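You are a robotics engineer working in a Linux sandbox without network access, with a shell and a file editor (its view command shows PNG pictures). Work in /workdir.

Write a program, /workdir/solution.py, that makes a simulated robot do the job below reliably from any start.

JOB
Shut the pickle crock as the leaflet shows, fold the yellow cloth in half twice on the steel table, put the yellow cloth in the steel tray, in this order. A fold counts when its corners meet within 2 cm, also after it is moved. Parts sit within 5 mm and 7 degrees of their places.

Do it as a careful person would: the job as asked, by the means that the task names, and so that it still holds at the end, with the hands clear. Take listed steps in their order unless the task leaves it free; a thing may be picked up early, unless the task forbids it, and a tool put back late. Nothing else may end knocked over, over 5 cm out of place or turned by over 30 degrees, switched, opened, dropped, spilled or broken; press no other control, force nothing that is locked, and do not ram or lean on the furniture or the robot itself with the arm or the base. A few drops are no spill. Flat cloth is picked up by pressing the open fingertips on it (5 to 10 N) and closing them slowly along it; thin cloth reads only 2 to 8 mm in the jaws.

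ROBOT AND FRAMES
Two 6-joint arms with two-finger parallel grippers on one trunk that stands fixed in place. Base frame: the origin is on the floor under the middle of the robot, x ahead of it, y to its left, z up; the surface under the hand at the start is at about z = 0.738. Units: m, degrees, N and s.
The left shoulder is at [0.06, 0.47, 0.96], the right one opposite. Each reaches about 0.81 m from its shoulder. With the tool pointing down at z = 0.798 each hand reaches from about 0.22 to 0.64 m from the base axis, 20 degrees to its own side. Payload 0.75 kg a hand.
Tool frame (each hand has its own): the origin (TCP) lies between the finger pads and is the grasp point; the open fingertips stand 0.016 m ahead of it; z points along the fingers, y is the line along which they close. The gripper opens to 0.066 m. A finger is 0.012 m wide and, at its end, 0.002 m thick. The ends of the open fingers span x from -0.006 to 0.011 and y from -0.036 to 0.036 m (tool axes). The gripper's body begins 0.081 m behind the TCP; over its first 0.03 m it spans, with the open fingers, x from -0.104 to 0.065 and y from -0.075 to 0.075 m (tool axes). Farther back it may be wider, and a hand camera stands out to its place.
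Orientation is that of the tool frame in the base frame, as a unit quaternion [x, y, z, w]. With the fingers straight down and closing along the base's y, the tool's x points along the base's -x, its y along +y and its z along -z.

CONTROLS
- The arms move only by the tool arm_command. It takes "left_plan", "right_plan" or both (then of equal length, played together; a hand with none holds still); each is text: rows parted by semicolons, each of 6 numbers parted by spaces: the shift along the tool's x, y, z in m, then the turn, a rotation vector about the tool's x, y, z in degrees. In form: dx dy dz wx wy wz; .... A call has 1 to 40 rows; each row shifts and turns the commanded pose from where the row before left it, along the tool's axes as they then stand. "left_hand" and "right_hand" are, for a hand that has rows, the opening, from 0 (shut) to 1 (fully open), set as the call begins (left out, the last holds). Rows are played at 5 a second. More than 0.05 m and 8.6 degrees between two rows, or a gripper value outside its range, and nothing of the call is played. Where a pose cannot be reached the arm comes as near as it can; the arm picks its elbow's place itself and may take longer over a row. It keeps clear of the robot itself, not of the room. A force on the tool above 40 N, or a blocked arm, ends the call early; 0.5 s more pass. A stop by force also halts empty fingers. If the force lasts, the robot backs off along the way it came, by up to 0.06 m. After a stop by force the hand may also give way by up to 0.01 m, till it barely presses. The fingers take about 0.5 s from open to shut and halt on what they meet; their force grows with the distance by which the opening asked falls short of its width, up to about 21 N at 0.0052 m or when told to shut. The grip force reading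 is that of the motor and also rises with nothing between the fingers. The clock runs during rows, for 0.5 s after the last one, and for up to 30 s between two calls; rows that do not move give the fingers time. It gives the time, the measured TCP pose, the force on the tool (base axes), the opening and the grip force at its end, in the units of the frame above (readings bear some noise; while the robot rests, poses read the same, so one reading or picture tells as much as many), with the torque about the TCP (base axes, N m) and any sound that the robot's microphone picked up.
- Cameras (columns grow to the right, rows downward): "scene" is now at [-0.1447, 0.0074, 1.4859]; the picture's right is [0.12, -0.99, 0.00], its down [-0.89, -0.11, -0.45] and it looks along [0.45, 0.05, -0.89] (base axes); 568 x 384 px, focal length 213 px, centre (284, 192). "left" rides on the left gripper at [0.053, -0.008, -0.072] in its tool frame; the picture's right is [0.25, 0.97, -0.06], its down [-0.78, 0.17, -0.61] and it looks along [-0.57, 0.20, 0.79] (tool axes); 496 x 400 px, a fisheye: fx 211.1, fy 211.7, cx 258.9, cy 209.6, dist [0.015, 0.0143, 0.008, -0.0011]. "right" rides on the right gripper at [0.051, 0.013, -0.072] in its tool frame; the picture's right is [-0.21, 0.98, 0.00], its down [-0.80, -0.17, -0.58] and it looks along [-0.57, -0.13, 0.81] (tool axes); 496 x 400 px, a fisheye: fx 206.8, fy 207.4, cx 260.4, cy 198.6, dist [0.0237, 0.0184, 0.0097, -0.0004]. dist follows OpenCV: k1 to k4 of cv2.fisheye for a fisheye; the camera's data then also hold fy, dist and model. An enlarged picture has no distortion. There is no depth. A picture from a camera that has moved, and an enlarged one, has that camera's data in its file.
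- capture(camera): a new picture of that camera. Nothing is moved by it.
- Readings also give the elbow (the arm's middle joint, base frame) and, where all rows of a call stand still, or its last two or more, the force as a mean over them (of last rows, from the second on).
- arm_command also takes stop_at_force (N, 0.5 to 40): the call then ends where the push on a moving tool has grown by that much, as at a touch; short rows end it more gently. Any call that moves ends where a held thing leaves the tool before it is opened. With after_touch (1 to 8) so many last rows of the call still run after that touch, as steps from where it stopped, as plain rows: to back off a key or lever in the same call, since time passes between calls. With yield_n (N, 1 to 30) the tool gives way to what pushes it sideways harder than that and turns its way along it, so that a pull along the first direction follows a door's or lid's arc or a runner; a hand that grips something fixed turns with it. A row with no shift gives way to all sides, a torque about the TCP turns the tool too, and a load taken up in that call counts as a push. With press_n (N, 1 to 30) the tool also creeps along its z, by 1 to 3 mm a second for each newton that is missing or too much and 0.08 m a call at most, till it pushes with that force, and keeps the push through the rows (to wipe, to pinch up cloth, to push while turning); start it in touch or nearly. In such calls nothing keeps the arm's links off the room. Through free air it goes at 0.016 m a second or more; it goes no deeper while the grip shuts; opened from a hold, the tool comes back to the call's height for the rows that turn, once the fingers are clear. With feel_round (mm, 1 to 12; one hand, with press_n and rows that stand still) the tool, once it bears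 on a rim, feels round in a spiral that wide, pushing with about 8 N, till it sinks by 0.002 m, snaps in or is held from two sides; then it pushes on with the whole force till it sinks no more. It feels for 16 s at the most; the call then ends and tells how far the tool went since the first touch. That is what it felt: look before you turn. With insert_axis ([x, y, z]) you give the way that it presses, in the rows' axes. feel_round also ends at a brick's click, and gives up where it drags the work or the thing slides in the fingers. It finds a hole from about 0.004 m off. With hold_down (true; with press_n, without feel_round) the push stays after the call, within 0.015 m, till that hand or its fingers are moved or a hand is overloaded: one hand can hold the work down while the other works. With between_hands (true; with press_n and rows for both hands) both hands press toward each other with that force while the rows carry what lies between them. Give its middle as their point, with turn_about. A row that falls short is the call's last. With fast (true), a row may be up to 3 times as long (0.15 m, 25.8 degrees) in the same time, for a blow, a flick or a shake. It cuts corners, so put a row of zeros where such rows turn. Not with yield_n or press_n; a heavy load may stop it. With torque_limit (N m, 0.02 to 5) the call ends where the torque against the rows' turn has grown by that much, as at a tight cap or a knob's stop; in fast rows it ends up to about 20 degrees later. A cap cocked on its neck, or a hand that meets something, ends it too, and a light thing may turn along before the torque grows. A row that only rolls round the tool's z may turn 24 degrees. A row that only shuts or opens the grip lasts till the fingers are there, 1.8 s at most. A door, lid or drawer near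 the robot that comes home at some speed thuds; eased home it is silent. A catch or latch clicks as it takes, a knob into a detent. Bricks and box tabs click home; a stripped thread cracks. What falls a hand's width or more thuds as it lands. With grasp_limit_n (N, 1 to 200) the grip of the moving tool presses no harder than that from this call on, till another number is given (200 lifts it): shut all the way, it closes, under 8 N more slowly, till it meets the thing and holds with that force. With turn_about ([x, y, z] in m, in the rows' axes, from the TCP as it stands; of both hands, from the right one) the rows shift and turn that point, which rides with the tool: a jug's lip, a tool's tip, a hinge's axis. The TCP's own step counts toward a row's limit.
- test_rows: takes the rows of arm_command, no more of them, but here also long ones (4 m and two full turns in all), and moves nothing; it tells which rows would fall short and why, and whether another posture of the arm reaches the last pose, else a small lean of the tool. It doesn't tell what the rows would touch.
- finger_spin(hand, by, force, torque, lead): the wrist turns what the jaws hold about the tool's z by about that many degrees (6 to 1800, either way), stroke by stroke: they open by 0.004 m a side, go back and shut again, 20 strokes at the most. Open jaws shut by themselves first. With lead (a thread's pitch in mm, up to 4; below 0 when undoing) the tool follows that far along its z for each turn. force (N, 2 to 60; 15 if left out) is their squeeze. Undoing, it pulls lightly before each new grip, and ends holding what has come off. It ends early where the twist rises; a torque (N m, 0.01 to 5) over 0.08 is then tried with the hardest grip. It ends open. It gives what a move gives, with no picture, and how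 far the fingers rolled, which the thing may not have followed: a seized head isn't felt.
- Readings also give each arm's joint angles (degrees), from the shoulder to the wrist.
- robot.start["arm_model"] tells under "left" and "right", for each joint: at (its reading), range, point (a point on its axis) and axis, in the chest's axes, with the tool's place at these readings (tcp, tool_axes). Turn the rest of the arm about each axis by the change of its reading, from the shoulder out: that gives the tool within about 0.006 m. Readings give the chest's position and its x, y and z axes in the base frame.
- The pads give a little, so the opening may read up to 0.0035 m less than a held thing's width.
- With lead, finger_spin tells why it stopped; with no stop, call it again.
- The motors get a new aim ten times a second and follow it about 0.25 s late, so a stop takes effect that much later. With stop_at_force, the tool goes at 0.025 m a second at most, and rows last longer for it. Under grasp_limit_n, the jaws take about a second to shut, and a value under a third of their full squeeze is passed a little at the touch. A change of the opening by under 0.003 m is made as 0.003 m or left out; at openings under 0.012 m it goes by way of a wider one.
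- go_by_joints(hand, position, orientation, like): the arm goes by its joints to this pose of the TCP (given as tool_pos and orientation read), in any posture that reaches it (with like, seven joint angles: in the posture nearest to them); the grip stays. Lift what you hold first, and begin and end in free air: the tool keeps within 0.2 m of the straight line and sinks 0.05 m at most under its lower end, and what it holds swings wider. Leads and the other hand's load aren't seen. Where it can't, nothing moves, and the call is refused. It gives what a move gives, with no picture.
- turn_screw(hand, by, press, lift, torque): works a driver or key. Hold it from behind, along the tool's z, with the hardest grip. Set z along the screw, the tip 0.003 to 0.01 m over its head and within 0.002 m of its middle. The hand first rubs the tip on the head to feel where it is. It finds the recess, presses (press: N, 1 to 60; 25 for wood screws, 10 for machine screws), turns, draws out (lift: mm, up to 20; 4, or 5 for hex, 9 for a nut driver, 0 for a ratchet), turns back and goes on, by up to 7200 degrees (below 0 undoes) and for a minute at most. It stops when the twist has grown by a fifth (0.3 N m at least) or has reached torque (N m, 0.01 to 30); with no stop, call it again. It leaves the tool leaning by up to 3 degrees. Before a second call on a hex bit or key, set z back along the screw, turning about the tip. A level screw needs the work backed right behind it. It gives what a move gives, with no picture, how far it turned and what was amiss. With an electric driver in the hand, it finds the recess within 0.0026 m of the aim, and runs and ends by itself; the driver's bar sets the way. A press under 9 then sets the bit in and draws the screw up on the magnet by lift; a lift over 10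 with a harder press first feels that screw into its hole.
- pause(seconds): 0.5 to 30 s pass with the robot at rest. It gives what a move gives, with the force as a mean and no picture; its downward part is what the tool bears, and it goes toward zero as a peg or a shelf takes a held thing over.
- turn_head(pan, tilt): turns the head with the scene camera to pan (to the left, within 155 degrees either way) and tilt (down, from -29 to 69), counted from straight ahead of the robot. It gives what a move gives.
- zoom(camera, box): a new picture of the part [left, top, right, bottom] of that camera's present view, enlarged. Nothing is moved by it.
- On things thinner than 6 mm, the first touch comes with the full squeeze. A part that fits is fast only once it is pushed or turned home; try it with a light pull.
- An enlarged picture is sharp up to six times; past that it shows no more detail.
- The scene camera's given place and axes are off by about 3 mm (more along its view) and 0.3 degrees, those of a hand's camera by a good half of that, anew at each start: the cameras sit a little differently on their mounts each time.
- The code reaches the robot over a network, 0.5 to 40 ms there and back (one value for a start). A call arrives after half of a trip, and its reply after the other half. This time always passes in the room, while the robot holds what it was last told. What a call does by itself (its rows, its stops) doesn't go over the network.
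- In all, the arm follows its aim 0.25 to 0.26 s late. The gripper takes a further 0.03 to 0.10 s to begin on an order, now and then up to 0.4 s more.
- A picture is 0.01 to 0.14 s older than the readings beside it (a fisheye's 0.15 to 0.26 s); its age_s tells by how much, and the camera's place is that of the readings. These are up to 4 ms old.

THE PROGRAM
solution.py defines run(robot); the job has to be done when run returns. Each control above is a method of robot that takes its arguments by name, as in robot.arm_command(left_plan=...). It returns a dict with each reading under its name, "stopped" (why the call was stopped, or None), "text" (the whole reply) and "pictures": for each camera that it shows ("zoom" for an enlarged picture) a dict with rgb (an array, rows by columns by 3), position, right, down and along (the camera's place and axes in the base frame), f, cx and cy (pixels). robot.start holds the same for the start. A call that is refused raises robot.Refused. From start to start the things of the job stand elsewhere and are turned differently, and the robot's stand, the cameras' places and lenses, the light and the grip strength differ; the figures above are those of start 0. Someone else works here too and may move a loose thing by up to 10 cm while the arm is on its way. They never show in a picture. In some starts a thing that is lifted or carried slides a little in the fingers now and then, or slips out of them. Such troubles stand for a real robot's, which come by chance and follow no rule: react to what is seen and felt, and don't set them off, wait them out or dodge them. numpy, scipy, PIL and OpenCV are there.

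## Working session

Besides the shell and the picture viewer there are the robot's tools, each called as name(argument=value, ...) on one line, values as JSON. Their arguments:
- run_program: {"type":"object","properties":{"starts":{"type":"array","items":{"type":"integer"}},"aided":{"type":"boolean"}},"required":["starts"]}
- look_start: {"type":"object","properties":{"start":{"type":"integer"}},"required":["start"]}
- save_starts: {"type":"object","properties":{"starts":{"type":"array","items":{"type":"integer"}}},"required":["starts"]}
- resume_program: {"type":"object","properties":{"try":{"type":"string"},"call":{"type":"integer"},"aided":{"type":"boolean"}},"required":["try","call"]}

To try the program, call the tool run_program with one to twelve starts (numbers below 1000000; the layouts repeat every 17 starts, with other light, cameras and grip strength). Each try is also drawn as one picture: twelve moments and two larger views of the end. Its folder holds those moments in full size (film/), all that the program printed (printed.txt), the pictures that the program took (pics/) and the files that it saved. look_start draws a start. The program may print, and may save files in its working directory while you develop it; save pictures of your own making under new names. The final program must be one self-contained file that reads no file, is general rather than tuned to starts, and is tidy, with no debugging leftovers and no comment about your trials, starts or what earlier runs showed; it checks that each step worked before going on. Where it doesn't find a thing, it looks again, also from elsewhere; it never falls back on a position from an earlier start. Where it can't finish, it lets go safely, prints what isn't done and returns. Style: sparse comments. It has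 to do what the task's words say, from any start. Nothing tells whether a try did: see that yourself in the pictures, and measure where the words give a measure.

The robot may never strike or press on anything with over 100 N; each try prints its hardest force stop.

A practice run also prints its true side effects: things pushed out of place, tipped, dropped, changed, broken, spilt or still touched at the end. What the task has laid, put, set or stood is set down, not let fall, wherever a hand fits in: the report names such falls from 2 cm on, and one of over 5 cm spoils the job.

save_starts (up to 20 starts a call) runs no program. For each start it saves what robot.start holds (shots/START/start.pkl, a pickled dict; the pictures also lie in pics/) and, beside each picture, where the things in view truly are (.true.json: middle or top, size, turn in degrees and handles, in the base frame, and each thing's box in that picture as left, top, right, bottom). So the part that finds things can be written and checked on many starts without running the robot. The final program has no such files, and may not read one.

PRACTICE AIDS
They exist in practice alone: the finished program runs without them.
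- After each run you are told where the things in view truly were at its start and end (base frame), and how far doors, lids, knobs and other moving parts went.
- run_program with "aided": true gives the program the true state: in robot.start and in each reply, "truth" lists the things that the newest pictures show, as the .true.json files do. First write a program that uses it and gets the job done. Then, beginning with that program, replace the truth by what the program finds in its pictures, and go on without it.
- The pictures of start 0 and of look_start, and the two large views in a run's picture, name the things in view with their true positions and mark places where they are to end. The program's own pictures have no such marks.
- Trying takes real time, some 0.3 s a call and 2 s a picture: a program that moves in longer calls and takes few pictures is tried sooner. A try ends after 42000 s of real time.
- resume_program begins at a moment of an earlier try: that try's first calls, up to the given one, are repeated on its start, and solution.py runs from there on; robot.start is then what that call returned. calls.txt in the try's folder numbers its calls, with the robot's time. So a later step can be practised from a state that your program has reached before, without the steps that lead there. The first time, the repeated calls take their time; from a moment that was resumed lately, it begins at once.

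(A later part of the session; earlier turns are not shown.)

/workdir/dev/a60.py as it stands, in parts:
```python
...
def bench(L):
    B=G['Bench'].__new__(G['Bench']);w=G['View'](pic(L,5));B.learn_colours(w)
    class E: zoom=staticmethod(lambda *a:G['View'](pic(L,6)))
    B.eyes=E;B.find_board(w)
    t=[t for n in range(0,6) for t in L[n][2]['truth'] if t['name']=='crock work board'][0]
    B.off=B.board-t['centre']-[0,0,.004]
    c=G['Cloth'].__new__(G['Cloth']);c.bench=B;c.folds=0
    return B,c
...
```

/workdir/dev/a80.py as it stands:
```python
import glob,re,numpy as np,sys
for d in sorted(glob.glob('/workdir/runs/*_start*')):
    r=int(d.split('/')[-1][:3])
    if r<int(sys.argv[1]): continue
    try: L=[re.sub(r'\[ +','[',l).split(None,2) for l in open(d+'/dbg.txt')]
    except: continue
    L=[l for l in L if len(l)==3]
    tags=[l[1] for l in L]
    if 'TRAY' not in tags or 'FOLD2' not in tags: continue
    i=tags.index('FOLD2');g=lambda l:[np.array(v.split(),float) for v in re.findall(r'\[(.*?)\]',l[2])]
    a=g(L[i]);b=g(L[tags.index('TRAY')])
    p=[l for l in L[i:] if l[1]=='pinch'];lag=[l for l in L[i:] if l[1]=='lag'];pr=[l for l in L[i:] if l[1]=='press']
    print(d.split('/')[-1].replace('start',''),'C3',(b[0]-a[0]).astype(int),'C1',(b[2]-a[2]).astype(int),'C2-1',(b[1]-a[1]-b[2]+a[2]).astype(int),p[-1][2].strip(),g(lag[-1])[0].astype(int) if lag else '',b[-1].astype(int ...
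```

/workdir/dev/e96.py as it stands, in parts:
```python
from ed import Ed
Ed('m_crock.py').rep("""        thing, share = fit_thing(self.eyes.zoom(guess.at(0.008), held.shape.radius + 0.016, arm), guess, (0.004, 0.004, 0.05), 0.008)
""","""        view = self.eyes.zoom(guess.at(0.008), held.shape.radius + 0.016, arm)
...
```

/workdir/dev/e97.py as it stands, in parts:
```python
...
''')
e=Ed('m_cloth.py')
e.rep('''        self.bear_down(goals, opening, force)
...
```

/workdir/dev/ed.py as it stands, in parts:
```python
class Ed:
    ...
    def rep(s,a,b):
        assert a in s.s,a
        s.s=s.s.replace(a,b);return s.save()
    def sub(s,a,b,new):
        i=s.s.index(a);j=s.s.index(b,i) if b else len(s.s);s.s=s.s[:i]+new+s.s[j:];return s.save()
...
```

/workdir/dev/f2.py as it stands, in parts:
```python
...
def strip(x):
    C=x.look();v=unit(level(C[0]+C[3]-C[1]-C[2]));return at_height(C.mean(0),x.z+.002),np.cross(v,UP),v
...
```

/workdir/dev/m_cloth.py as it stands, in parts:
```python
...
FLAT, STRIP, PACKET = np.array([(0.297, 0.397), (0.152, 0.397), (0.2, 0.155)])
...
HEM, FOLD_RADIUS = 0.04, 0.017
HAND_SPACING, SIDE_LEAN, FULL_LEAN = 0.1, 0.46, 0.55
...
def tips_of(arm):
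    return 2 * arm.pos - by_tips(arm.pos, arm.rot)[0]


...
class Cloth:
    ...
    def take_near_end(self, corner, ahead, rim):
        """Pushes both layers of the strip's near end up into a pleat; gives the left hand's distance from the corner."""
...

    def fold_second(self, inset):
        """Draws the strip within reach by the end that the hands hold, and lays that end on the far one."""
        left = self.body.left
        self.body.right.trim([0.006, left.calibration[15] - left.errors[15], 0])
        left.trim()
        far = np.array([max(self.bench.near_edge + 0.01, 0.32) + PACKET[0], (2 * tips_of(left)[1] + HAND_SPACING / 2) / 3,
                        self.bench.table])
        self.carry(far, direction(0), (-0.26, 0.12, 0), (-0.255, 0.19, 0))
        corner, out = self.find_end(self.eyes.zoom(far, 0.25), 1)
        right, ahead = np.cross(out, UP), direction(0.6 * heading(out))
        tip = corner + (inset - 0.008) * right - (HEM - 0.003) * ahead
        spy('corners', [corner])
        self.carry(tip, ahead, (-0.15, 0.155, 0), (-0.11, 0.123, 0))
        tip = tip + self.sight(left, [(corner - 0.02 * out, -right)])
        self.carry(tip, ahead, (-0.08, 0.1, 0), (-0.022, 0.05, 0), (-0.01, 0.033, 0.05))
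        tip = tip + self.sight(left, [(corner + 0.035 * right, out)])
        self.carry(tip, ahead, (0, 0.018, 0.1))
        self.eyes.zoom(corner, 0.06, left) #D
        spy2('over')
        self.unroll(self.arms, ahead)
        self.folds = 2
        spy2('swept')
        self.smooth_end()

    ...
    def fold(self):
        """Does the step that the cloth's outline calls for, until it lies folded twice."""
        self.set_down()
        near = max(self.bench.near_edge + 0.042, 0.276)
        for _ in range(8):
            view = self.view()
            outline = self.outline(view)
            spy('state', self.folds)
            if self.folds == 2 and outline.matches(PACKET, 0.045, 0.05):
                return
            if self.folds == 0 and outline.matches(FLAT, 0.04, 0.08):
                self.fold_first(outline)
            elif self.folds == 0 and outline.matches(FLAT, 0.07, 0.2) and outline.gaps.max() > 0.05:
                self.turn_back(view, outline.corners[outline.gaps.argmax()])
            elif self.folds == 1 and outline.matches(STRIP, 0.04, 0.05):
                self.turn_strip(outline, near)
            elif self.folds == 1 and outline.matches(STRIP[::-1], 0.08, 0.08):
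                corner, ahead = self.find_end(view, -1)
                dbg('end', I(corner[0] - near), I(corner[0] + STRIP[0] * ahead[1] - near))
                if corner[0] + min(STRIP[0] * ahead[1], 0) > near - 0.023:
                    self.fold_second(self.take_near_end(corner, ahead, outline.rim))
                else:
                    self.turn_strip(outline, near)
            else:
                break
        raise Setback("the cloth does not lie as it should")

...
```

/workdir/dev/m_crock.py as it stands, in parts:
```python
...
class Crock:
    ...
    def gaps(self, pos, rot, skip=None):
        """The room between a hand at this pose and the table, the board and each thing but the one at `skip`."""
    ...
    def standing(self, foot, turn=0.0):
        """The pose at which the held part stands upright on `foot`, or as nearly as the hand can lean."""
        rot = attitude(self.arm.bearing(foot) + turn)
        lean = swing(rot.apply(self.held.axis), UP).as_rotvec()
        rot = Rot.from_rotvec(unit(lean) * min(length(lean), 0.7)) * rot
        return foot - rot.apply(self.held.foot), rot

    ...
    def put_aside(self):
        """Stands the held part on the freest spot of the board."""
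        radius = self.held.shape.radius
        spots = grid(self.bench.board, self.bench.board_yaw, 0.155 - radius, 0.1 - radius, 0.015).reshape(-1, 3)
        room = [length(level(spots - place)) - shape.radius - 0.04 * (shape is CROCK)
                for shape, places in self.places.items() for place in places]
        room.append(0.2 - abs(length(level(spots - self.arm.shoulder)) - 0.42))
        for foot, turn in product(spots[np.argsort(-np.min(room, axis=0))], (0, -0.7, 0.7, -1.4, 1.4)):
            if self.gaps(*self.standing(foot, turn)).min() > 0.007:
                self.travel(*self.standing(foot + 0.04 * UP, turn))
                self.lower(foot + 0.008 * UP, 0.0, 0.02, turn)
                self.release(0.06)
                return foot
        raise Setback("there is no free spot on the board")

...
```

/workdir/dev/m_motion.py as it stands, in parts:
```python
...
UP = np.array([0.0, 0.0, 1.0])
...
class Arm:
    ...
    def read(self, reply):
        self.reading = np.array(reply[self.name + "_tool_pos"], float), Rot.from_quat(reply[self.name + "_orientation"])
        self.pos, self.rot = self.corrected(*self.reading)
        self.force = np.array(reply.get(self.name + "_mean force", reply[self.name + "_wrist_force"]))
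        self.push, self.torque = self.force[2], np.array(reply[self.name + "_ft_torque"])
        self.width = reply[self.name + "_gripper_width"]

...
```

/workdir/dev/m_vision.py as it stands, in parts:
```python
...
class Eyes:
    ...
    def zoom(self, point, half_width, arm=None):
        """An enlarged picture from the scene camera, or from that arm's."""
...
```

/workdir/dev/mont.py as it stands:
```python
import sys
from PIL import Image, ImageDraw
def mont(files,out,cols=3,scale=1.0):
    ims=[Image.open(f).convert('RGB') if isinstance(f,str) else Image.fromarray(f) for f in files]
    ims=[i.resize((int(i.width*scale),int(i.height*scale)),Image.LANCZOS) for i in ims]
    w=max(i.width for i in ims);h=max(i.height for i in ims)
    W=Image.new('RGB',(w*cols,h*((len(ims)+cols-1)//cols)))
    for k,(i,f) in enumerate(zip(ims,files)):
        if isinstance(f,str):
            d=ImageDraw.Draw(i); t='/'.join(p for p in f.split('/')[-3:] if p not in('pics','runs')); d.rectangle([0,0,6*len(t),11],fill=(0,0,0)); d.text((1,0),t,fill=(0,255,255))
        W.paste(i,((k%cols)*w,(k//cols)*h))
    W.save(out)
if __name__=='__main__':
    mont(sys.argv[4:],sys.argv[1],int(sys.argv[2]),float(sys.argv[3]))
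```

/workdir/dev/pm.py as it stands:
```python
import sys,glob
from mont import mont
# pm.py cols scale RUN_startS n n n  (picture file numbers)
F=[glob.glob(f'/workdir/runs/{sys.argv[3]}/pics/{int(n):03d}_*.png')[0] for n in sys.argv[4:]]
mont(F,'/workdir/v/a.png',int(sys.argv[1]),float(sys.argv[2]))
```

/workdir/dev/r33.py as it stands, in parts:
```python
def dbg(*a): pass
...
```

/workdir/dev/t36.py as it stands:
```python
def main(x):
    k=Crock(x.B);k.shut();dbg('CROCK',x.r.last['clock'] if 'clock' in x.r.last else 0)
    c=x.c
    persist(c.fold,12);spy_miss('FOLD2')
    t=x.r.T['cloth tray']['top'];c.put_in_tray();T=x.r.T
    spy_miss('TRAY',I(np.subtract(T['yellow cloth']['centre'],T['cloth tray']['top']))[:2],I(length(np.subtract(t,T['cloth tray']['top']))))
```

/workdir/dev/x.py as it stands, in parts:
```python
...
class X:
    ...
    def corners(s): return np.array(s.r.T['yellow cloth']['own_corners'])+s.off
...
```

```bash
cd /workdir/dev; python a80.py 79 | sed 's/\[ */[/g; s/  */ /g' | awk '{print}' | cut -d']' -f1-4 | sort -t'[' -k5 -n | awk '{printf "%s]; ", $0} NR%2==0{print ""}'
```

```text
080_60 C3 [-3 7] C1 [6 3] C2-1 [-5 -1] [3.]; 093_52 C3 [0 1] C1 [-5 -10] C2-1 [1 -2] [3.]; 
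080_61 C3 [-1 5] C1 [1 -9] C2-1 [2 1] [3.3]; 088_74 C3 [0 2] C1 [-1 -1] C2-1 [3 -6] [3.4]; 
089_12 C3 [-3 2] C1 [-2 -2] C2-1 [3 5] [3.5]; 080_59 C3 [-1 0] C1 [0 -5] C2-1 [-1 3] [3.6]; 
093_36 C3 [1 11] C1 [-3 0] C2-1 [0 4] [3.6]; 095_69 C3 [0 0] C1 [-1 2] C2-1 [0 1] [3.6]; 
095_70 C3 [-2 4] C1 [1 -4] C2-1 [-2 1] [3.6]; 096_27 C3 [-3 2] C1 [0 -3] C2-1 [1 -2] [3.6]; 
106_29 C3 [0 2] C1 [3 -6] C2-1 [4 4] [3.6]; 088_67 C3 [17 12] C1 [-2 -7] C2-1 [3 -7] [3.7]; 
080_50 C3 [0 1] C1 [-1 -2] C2-1 [0 3] [3.8]; 093_19 C3 [-8 7] C1 [-2 8] C2-1 [1 7] [3.8]; 
096_23 C3 [-14 19] C1 [2 -1] C2-1 [-6 0] [3.8]; 093_69 C3 [33 3] C1 [-4 -1] C2-1 [-3 -3] [3.9]; 
106_21 C3 [2 4] C1 [-3 -9] C2-1 [-4 5] [3.9]; 080_58 C3 [-1 1] C1 [-8 4] C2-1 [1 -5] [4.1]; 
080_63 C3 [0 2] C1 [2 -5] C2-1 [1 4] [4.1]; 088_54 C3 [-1 2] C1 [1 -3] C2-1 [0 -5] [4.1]; 
089_6 C3 [-1 5] C1 [2 -7] C2-1 [0 0] [4.1]; 079_48 C3 [0 2] C1 [1 3] C2-1 [2 0] [4.2]; 
089_3 C3 [0 3] C1 [-1 -15] C2-1 [1 -1] [4.2]; 089_5 C3 [-1 1] C1 [0 -1] C2-1 [4 -11] [4.2]; 
096_15 C3 [-1 4] C1 [-3 -1] C2-1 [3 4] [4.2]; 096_24 C3 [0 1] C1 [-2 1] C2-1 [6 -3] [4.2]; 
096_25 C3 [-3 2] C1 [1 -7] C2-1 [0 -4] [4.2]; 079_54 C3 [-1 14] C1 [1 -2] C2-1 [5 -1] [4.3]; 
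080_49 C3 [-1 2] C1 [-4 -4] C2-1 [0 1] [4.3]; 088_75 C3 [0 4] C1 [0 6] C2-1 [4 -4] [4.3]; 
095_36 C3 [-1 0] C1 [-1 -4] C2-1 [4 -7] [4.3]; 106_26 C3 [-1 3] C1 [-1 -3] C2-1 [-3 6] [4.3]; 
106_33 C3 [-2 3] C1 [-2 -2] C2-1 [-1 -2] [4.3]; 088_66 C3 [3 1] C1 [1 -1] C2-1 [2 -8] [4.5]; 
106_32 C3 [0 2] C1 [0 -3] C2-1 [0 4] [4.5]; 088_51 C3 [-3 10] C1 [1 -6] C2-1 [3 -13] [4.6]; 
088_55 C3 [-1 8] C1 [-3 -8] C2-1 [-4 -1] [4.6]; 089_13 C3 [-1 0] C1 [3 -6] C2-1 [1 7] [4.6]; 
089_9 C3 [0 1] C1 [2 -6] C2-1 [-4 -2] [4.6]; 096_20 C3 [-2 2] C1 [-1 -3] C2-1 [5 -3] [4.6]; 
096_28 C3 [-1 4] C1 [0 -2] C2-1 [-2 1] [4.6]; 106_22 C3 [0 6] C1 [-3 1] C2-1 [-1 -1] [4.6]; 
089_7 C3 [-1 3] C1 [-3 0] C2-1 [2 -5] [4.8]; 096_22 C3 [-1 2] C1 [-1 -10] C2-1 [-3 4] [4.9]; 
079_55 C3 [-25 13] C1 [-3 -1] C2-1 [3 13] [5.]; 089_4 C3 [-5 12] C1 [0 -8] C2-1 [7 -10] [5.]; 
088_43 C3 [-1 3] C1 [4 -7] C2-1 [2 -3] [5.1]; 079_47 C3 [-2 2] C1 [0 1] C2-1 [0 5] [5.3]; 
080_62 C3 [0 1] C1 [-3 -2] C2-1 [2 5] [5.5]; 093_2 C3 [-9 17] C1 [2 -8] C2-1 [2 5] [5.6]; 
106_38 C3 [-3 7] C1 [1 -7] C2-1 [2 -2] [5.6]; 095_19 C3 [-1 1] C1 [-1 -1] C2-1 [1 -7] [5.9]; 
093_70 C3 [0 15] C1 [4 -2] C2-1 [-7 2] [6.]; 096_16 C3 [-1 4] C1 [-1 -3] C2-1 [1 -5] [6.]; 
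088_64 C3 [0 5] C1 [1 -7] C2-1 [-1 3] [6.2]; 089_8 C3 [-1 1] C1 [-1 -2] C2-1 [0 -6] [6.2]; 
106_37 C3 [-1 2] C1 [0 -3] C2-1 [-1 5] [6.3]; 088_73 C3 [0 8] C1 [-2 3] C2-1 [6 -3] [6.5]; 
106_23 C3 [-11 16] C1 [-1 2] C2-1 [-1 0] [6.5]; 106_34 C3 [-2 3] C1 [-4 1] C2-1 [-1 -1] [6.6]; 
096_17 C3 [0 2] C1 [1 -6] C2-1 [-2 -3] [6.7]; 089_10 C3 [0 3] C1 [0 -6] C2-1 [3 -8] [6.8]; 
096_21 C3 [1 34] C1 [1 -5] C2-1 [2 4] [6.9]; 080_57 C3 [-1 7] C1 [2 -3] C2-1 [-2 -1] [7.2]; 
088_76 C3 [-2 2] C1 [-4 -3] C2-1 [0 -4] [7.2]; 089_11 C3 [-3 4] C1 [-1 -4] C2-1 [-2 -2] [7.2]; 
089_14 C3 [-2 3] C1 [1 -5] C2-1 [-7 -7] [7.3]; 106_30 C3 [-1 4] C1 [-1 -4] C2-1 [-2 -3] [7.3]; 
095_2 C3 [0 5] C1 [0 1] C2-1 [3 -7] [7.4]; 095_52 C3 [0 5] C1 [0 -5] C2-1 [1 -5] [7.4]; 
096_26 C3 [-6 7] C1 [1 -8] C2-1 [-6 4] [7.4]; 093_35 C3 [-4 11] C1 [1 -3] C2-1 [4 -7] [7.5]; 
095_35 C3 [0 4] C1 [0 -1] C2-1 [7 -6] [7.8]; 080_56 C3 [1 1] C1 [1 -4] C2-1 [1 0] [8.1]; 
093_18 C3 [1 3] C1 [2 -9] C2-1 [2 5] [8.2]; 106_31 C3 [1 3] C1 [3 -2] C2-1 [0 -3] [10.4]; 
095_1 C3 [-1 2] C1 [0 -3] C2-1 [0 1] [10.9]; 
```

```bash
cd /workdir/dev && python pm.py 4 0.6 108_start102 097 100 108 109 125 127 130 138; tail -42 ../runs/108_start102/calls.txt | awk '{print $1,$2,$4}' | tr '\n' ';'
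```

```text
88 128.7 arm_command;89 128.7 zoom;90 128.8 zoom;91 132.0 arm_command;92 134.5 arm_command;93 135.8 arm_command;94 137.2 arm_command;95 138.5 arm_command;96 139.8 arm_command;97 141.1 arm_command;98 142.4 arm_command;99 143.7 arm_command;100 145.2 arm_command;101 147.2 arm_command;102 149.7 arm_command;103 149.7 zoom;104 153.5 arm_command;105 153.5 zoom;106 157.5 arm_command;107 157.5 zoom;108 160.0 arm_command;109 160.9 arm_command;110 161.8 arm_command;111 163.3 arm_command;112 164.8 arm_command;113 168.1 arm_command;114 168.1 zoom;115 170.9 arm_command;116 170.9 zoom;117 173.7 arm_command;118 173.8 zoom;119 176.6 arm_command;120 176.6 zoom;121 179.4 arm_command;122 179.4 zoom;123 182.2 arm_command;124 182.2 zoom;125 185.0 arm_command;126 185.0 zoom;127 187.8 arm_command;128 187.8 zoom;129 191.7 arm_command;
```

View /workdir/v/a.png

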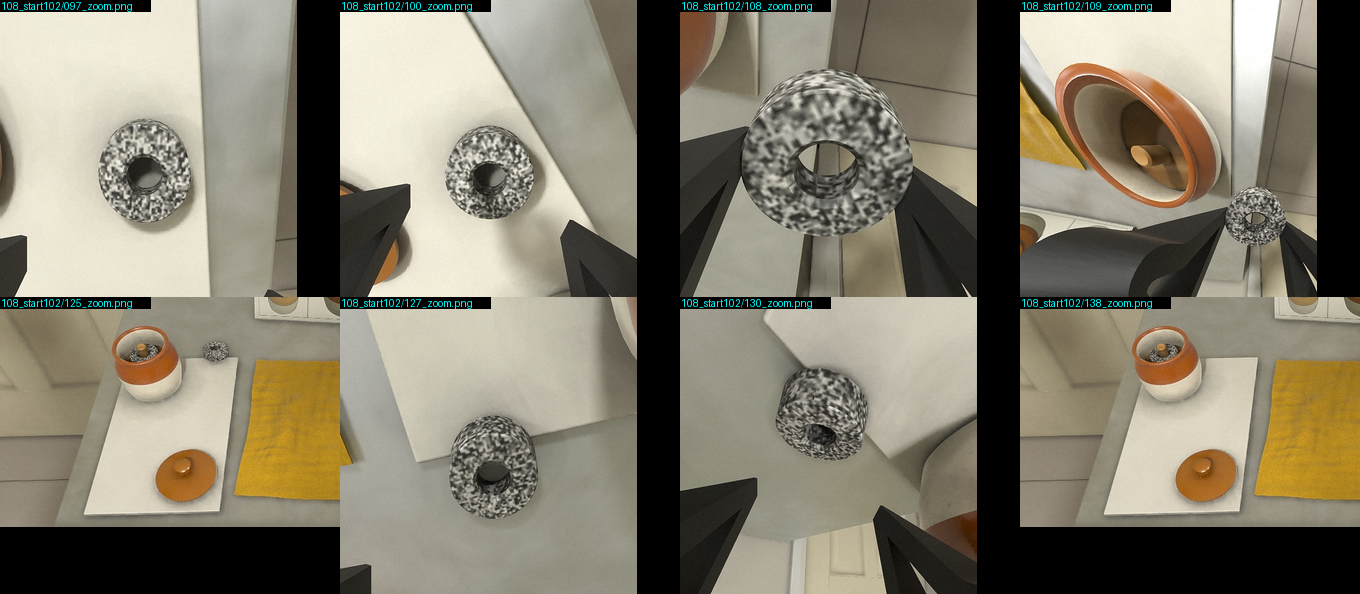

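```bash
cd /workdir/dev && cat lg.py; cat a90.py; python a90.py 2>&1 | tail -50; cat ids.py | cut -c1-300
```

```text
import pickle,glob,json,numpy as np
from PIL import Image
def rundir(r):
    r=str(r)
    if '_' in r: a,b=r.split('_'); return sorted(glob.glob(f'/workdir/runs/{int(a):03d}_*{b}'),key=len)[0]
    return sorted(glob.glob(f'/workdir/runs/{int(r):03d}_*'))[0]
def load(r):
    L={};f=open(rundir(r)+'/log.pkl','rb')
    files=sorted(glob.glob(rundir(r)+'/pics/*.png'),key=lambda p:int(p.split('/')[-1].split('_')[0]))
    files=[p for p in files if not p.split('/')[-1].startswith('000')]
    while 1:
        try: n,name,kw,q=pickle.load(f)
        except EOFError: return L
        if n>0 and name!='note':
            for c,p in q['pictures'].items():
                p['file']=files.pop(0) if files else None
        L[n]=(name,kw,q)
def pic(L,n):
    p=dict(next(iter(L[n][2]['pictures'].values())))
    p['rgb']=np.array(Image.open(p['file']).convert('RGB'));return p
from a40 import *
N,R=pickle.load(open('/tmp/f2.pkl','rb'));out=[]
for i in np.argsort(R[:,7],kind='stable'):
    r=N[i].replace('_','_start');t=open('/workdir/runs/'+r+'/dbg.txt').read();L=load(r)
    f=re.search(r'FOLD2.*max \d+ (\d+)',t).group(1);n=int(re.findall(r'(\d+) lifted',t)[-1]);m=int(re.findall(r'(\d+) swept',t)[-1])
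    c=C(L,n);e=C(L,m)[0]
    if R[i,-1] not in(1,2): out.append(f"{R[i,7]:.0f}:L{R[i,-1]:.0f}({c[1,1]:.0f},{c[0,1]:.0f}>{e[0]:.0f},{e[1]:.0f})={f}")
print(' '.join(out))
-1:L5(80,76>528,68)=17 -1:L5(74,72>511,61)=21 0:L15(79,63>511,82)=21 0:L5(71,76>519,75)=16 0:L9(55,51>513,61)=14 0:L0(50,55>512,54)=15 0:L11(92,71>514,75)=10 0:L15(55,46>520,57)=15 0:L0(66,59>531,52)=15 0:L11(74,72>527,61)=12 0:L15(67,51>517,62)=12 1:L12(92,84>503,84)=22 1:L3(126,124>499,101)=12 1:L15(57,68>511,57)=13 1:L7(116,114>514,103)=19 1:L10(101,85>508,85)=20 1:L7(119,115>513,109)=20 1:L13(65,64>517,57)=13 1:L14(51,51>505,49)=14 1:L0(58,50>518,56)=17 2:L16(136,131>523,114)=16 2:L6(140,150>514,126)=18 2:L8(137,119>508,109)=14 2:L10(95,87>514,92)=25 2:L4(132,135>508,131)=29 2:L14(64,76>526,77)=13 2:L4(132,119>514,126)=17 2:L6(136,132>511,137)=18 2:L9(58,64>520,69)=12 2:L16(140,147>525,117)=15 2:L4(129,124>498,116)=13 2:L4(135,124>512,117)=13 2:L5(66,70>503,70)=12 2:L9(65,78>520,74)=13 2:L12(73,74>521,72)=27 2:L4(146,135>519,121)=21 3:L9(77,63>491,86)=18 3:L11(81,73>502,98)=19 3:L13(67,62>534,59)=21 3:L3(135,121>509,130)=24 3:L8(116,119>506,108)=12 3:L3(141,126>507,121)=12 3:L7(114,111>505,98)=12 3:L8(127,122>518,119)=17 3:L10(86,93>507,76)=12 3:L5(68,67>485,56)=10 4:L7(124,119>508,132)=19 4:L16(138,132>514,123)=35 4:L8(105,118>490,94)=11 4:L13(64,66>500,57)=19 4:L9(48,86>503,68)=19 4:L16(152,151>508,133)=17 4:L3(120,121>500,116)=12 5:L6(104,136>504,158)=25 5:L12(94,81>525,104)=16 5:L9(56,86>476,77)=22 6:L5(60,67>472,61)=32 8:L4(123,129>491,163)=37 10:L6(135,136>496,157)=31 11:L6(130,137>474,155)=27

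_IDS={(212.6, 211.1): 0, (218.8, 213.1): 1, (237.4, 204.5): 2, (285.2, 228.5): 3, (249.6, 200.6): 4, (219.1, 212.1): 5, (224.1, 206.2): 6, (217.5, 202.3): 7, (244.3, 221.4): 8, (272.9, 214.4): 9, (219.2, 219.7): 10, (247.1, 206.8): 11, (278.4, 215.3): 12, (256.5, 208.7): 13, (217.7, 211.1): 14, (244
def _sid(robot):
    p=robot.start["pictures"]; return _IDS.get((p["scene"]["f"],p["left"]["f"]),0)
```

```bash
cd /workdir/dev && cat > a91.py <<'EOF'
import sys,glob,re,numpy as np
np.set_printoptions(precision=1,suppress=True,linewidth=200)
A=[]
for r in sys.argv[1:]:
  for d in sorted(glob.glob(f'/workdir/runs/{r}_start*')):
    t=re.sub(r'\[ +','[',open(d+'/dbg.txt').read());m=re.search(r'TRAY(.*)',t)
    if not m: continue
    k=[np.array(v.split(),float) for v in re.findall(r'\[(.*?)\]',m.group(1))]
    C=np.zeros((4,3));C[3,:2],C[2,:2],C[1,:2],C[:,2]=k[:4];A.append(C)
if '106' in sys.argv:
  for c in ([[603,-266,749],[604,-269,754],[598,-266,756],[602,-268,747]],[[549,-357,754],[550,-360,756],[547,-363,764],[549,-358,752]],[[513,-317,742],[520,-315,745],[513,-324,748],[514,-318,741]],[[630,-198,741],[624,-194,748],[618,-195,750],[631,-199,739]],[[681,-323,743],[676,-321,749],[672,-318,753],[683,-328,741]],[[556,-332,753],[558,-331,760],[553,-340,763],[557,-333,751]],[[674,-310,751],[663,-300,760],[656,-305,762],[669,-300,749]],[[589,-306,741],[586,-302,752],[579,-301,753],[591,-308,740]],[[598,-259,742],[606,-263,747],[597,-271,751],[598,-263,741]],[[527,-396,745],[532,-399,753],[524,-401,752],[526,-397,743]]): A.append(np.array(c,float)-c[0])
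A=np.array(A);mx=lambda A:np.linalg.norm(A[:,:,None]-A[:,None],axis=-1).max((1,2))
G=A[mx(A)<28];print(len(A),np.sort(mx(A)).round())
for i in(3,1,2): print(i,(G[:,i]-G[:,0]).mean(0),(G[:,i]-G[:,0]).std(0))
for dy in(-3,0,3,6):
    row=[]
    for dx in(-3,0,3,6):
        B=A.copy();B[:,1:3]+=[dx,dy,0];row.append(np.mean(1/(1+np.exp((mx(B)-20)/1.5))))
    print(dy,np.array(row)*100)
EOF
python a91.py 106; python a91.py 096; cat ed.py
```

```text
22 [10. 11. 11. 11. 12. 12. 12. 13. 13. 14. 15. 15. 17. 18. 19. 19. 19. 19. 21. 22. 22. 36.]
3 [ 0.1 -1.  -1.8] [2.6 3.  0.5]
1 [1.8 1.2 6.7] [6.2 4.8 2.7]
2 [-5.  -2.3  9.5] [5.5 7.2 2.6]
-3 [66.  75.5 80.6 81.1]
0 [68.5 76.3 81.1 82. ]
3 [68.1 74.2 78.9 80.1]
6 [65.7 70.1 73.3 73.1]
12 [12. 12. 13. 13. 16. 16. 16. 18. 20. 21. 31. 35.]
3 [-0.7 -0.9 -1.6] [3.6 2.7 0.5]
1 [6.8 1.2 6.2] [7.1 4.6 3.6]
2 [ 1.3 -6.1 10. ] [7.1 4.8 3.7]
-3 [66.7 62.3 55.9 45.9]
0 [73.1 69.5 62.9 51.9]
3 [74.  71.  64.9 52.5]
6 [70.7 67.5 61.5 48.7]
class Ed:
    def __init__(s,f): s.f=f;s.s=open(f).read()
    def rep(s,a,b):
        assert a in s.s,a
        s.s=s.s.replace(a,b);return s.save()
    def sub(s,a,b,new):
        i=s.s.index(a);j=s.s.index(b,i) if b else len(s.s);s.s=s.s[:i]+new+s.s[j:];return s.save()
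    def save(s): open(s.f,'w').write(s.s);return s
```

```bash
cd /workdir/dev && grep -n "tip = corner + (inset" old/m_cloth_096.py; python - <<'EOF'
import sys,glob,re,numpy as np
np.set_printoptions(precision=1,suppress=True,linewidth=200)
D={t:[] for t in('iron','FOLD2','TRAY')}
for r in('089','095','096','106'):
  for d in sorted(glob.glob(f'/workdir/runs/{r}_start*')):
    t=re.sub(r'\[ +','[',open(d+'/dbg.txt').read())
    if not all(k in t for k in D): continue
    for tag in D:
        k=[np.array(v.split(),float) for v in re.findall(r'\[(.*?)\]',re.findall(tag+'(.*)',t)[-1])]
        C=np.zeros((4,3));C[3,:2],C[2,:2],C[1,:2],C[:,2]=k[:4];D[tag].append(C)
mx=lambda A:np.linalg.norm(A[:,:,None]-A[:,None],axis=-1).max((1,2))
ok=mx(np.array(D['TRAY']))<28
for tag,A in D.items():
    A=np.array(A);G=A[ok];print(tag,len(A),(mx(A)<=20).sum(),(mx(A[...,:2])<=20).sum(),*[f'C{i} {(G[:,i]-G[:,0]).mean(0)}+-{(G[:,i]-G[:,0]).std(0)}' for i in(3,1,2)])
EOF
python - <<'EOF'
import glob
from PIL import Image
from mont import mont
import numpy as np
F=[]
for s in(105,106,108,109,101,110):
    f=sorted(glob.glob(f'/workdir/runs/108_start{s}/pics/*zoom.png'))[-1];F.append(np.array(Image.open(f).convert('RGB'))[40:320,130:450])
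mont(F,'/workdir/v/a.png',3,1.3)
EOF
```

```text
354:        tip = corner + (inset - 0.008) * right - (HEM - 0.004) * aheadTraceback (most recent call last):
  File "<stdin>", line 10, in <module>
ValueError: could not broadcast input array from shape (3,) into shape (2,)
```

View /workdir/v/a.png

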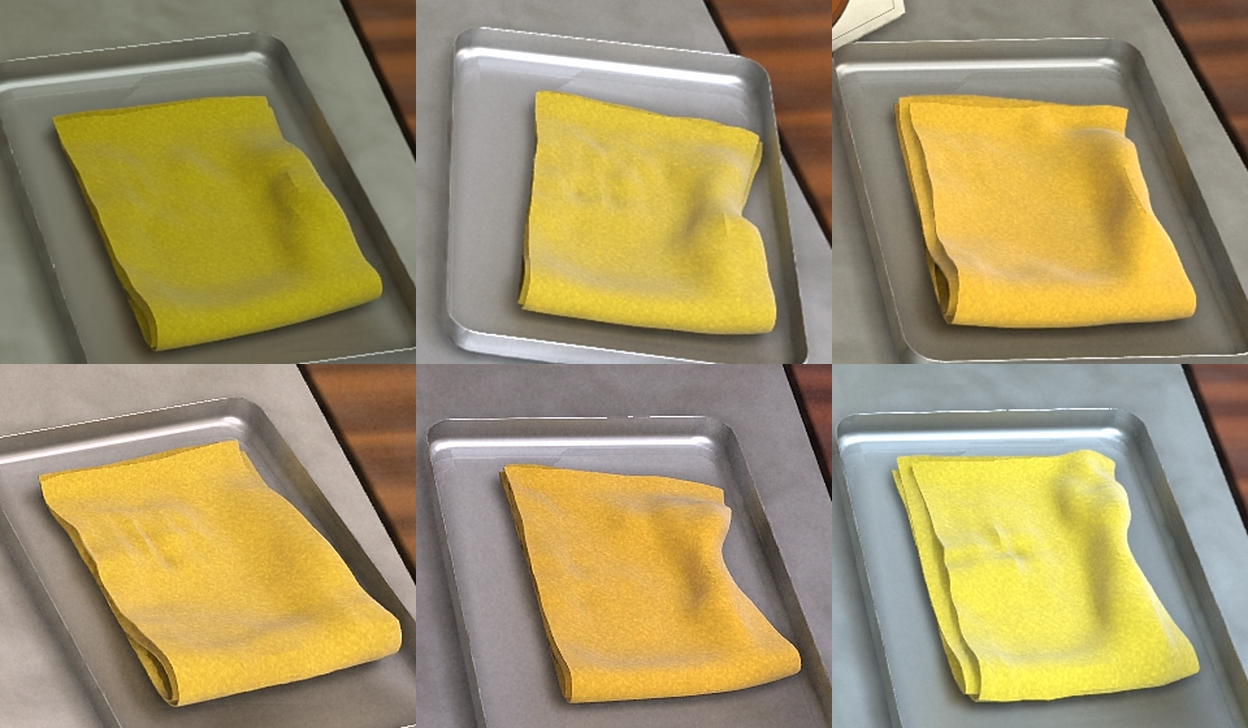

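```bash
cd /workdir/dev && cat > a92.py <<'EOF'
import sys,glob,re,numpy as np
np.set_printoptions(precision=1,suppress=True,linewidth=200)
D={t:[] for t in('iron','FOLD2','slid','TRAY')}
for r in sys.argv[1:]:
  for d in sorted(glob.glob(f'/workdir/runs/{r}_start*')):
    t=re.sub(r'\[ +','[',open(d+'/dbg.txt').read())
    if not all(k in t for k in D): continue
    Cs=[]
    for tag in D:
        k=[np.array(v.split(),float) for v in re.findall(r'\[(.*?)\]',re.findall(tag+'(.*)',t)[-1])]
        if len(k[0])==3: break
        C=np.zeros((4,3));C[3,:2],C[2,:2],C[1,:2],C[:,2]=k[:4];Cs.append(C)
    else:
        for tag,C in zip(D,Cs): D[tag].append(C)
mx=lambda A:np.linalg.norm(A[:,:,None]-A[:,None],axis=-1).max((1,2))
ok=mx(np.array(D['TRAY']))<28
for tag,A in D.items():
    A=np.array(A);G=A[ok];print(tag,len(A),(mx(A)<=20).sum(),(mx(A[...,:2])<=20).sum(),*[f'C{i} {(G[:,i]-G[:,0]).mean(0)}+-{(G[:,i]-G[:,0]).std(0)}' for i in(3,1,2)])
EOF
python a92.py 089 093 095 096 106
```

```text
iron 40 24 28 C3 [ 1.8 -5.1 -1.5]+-[1.4 2.8 0.7] C1 [3.9 3.  6. ]+-[6.7 4.9 4.9] C2 [-5.  -1.6 10.5]+-[8.8 8.4 4.4]
FOLD2 40 27 30 C3 [ 1.8 -5.2 -1.5]+-[1.4 2.7 0.7] C1 [4.4 3.9 5. ]+-[6.5 4.3 3.8] C2 [-2.4  0.7  9.5]+-[7.2 7.5 3.2]
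slid 40 27 31 C3 [-0.6 -3.6 -3.5]+-[8.2 4.8 7.5] C1 [4.6 3.6 5. ]+-[6.1 4.3 3.8] C2 [-2.2  0.6  9.2]+-[6.3 7.9 3. ]
TRAY 40 27 31 C3 [-0.2 -0.6 -1.7]+-[3.  2.8 0.5] C1 [4.1 1.5 5.8]+-[6.6 5.  3.9] C2 [-2.2 -2.4 10.2]+-[6.9 8.  3.6]
```

```bash
cd /workdir/dev && python - <<'EOF'
from ed import Ed
Ed('m_crock.py').rep("""            if self.gaps(*self.standing(foot, turn)).min() > 0.007:
""","""            if self.gaps(*self.standing(foot + 0.008 * UP, turn)).min() > 0.007:
                dbg('aside', I(self.held.foot), round(self.held.tilt, 2), turn, I(self.gaps(*self.standing(foot, turn))))
""")
e=Ed('m_cloth.py')
e.rep("def fold_second(self, inset):","def fold_second(self, strip, inset):")
e.rep("""        far = np.array([max(self.bench.near_edge + 0.01, 0.32) + PACKET[0], (2 * tips_of(left)[1] + HAND_SPACING / 2) / 3,
                        self.bench.table])
""","""        far = np.array([max(self.bench.near_edge + 0.01, 0.32) + PACKET[0], min(strip.corners[2, 1] - inset, 0.125),
                        self.bench.table])
        dbg('line', I(far - tips_of(left))[:2])
""")
e.rep("self.fold_second(self.take_near_end(","self.fold_second(outline, self.take_near_end(")
e.rep("(HEM - 0.003) * ahead","(HEM - 0.0045) * ahead")
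EOF
./mk t36.py
```

```text
(no output)
```

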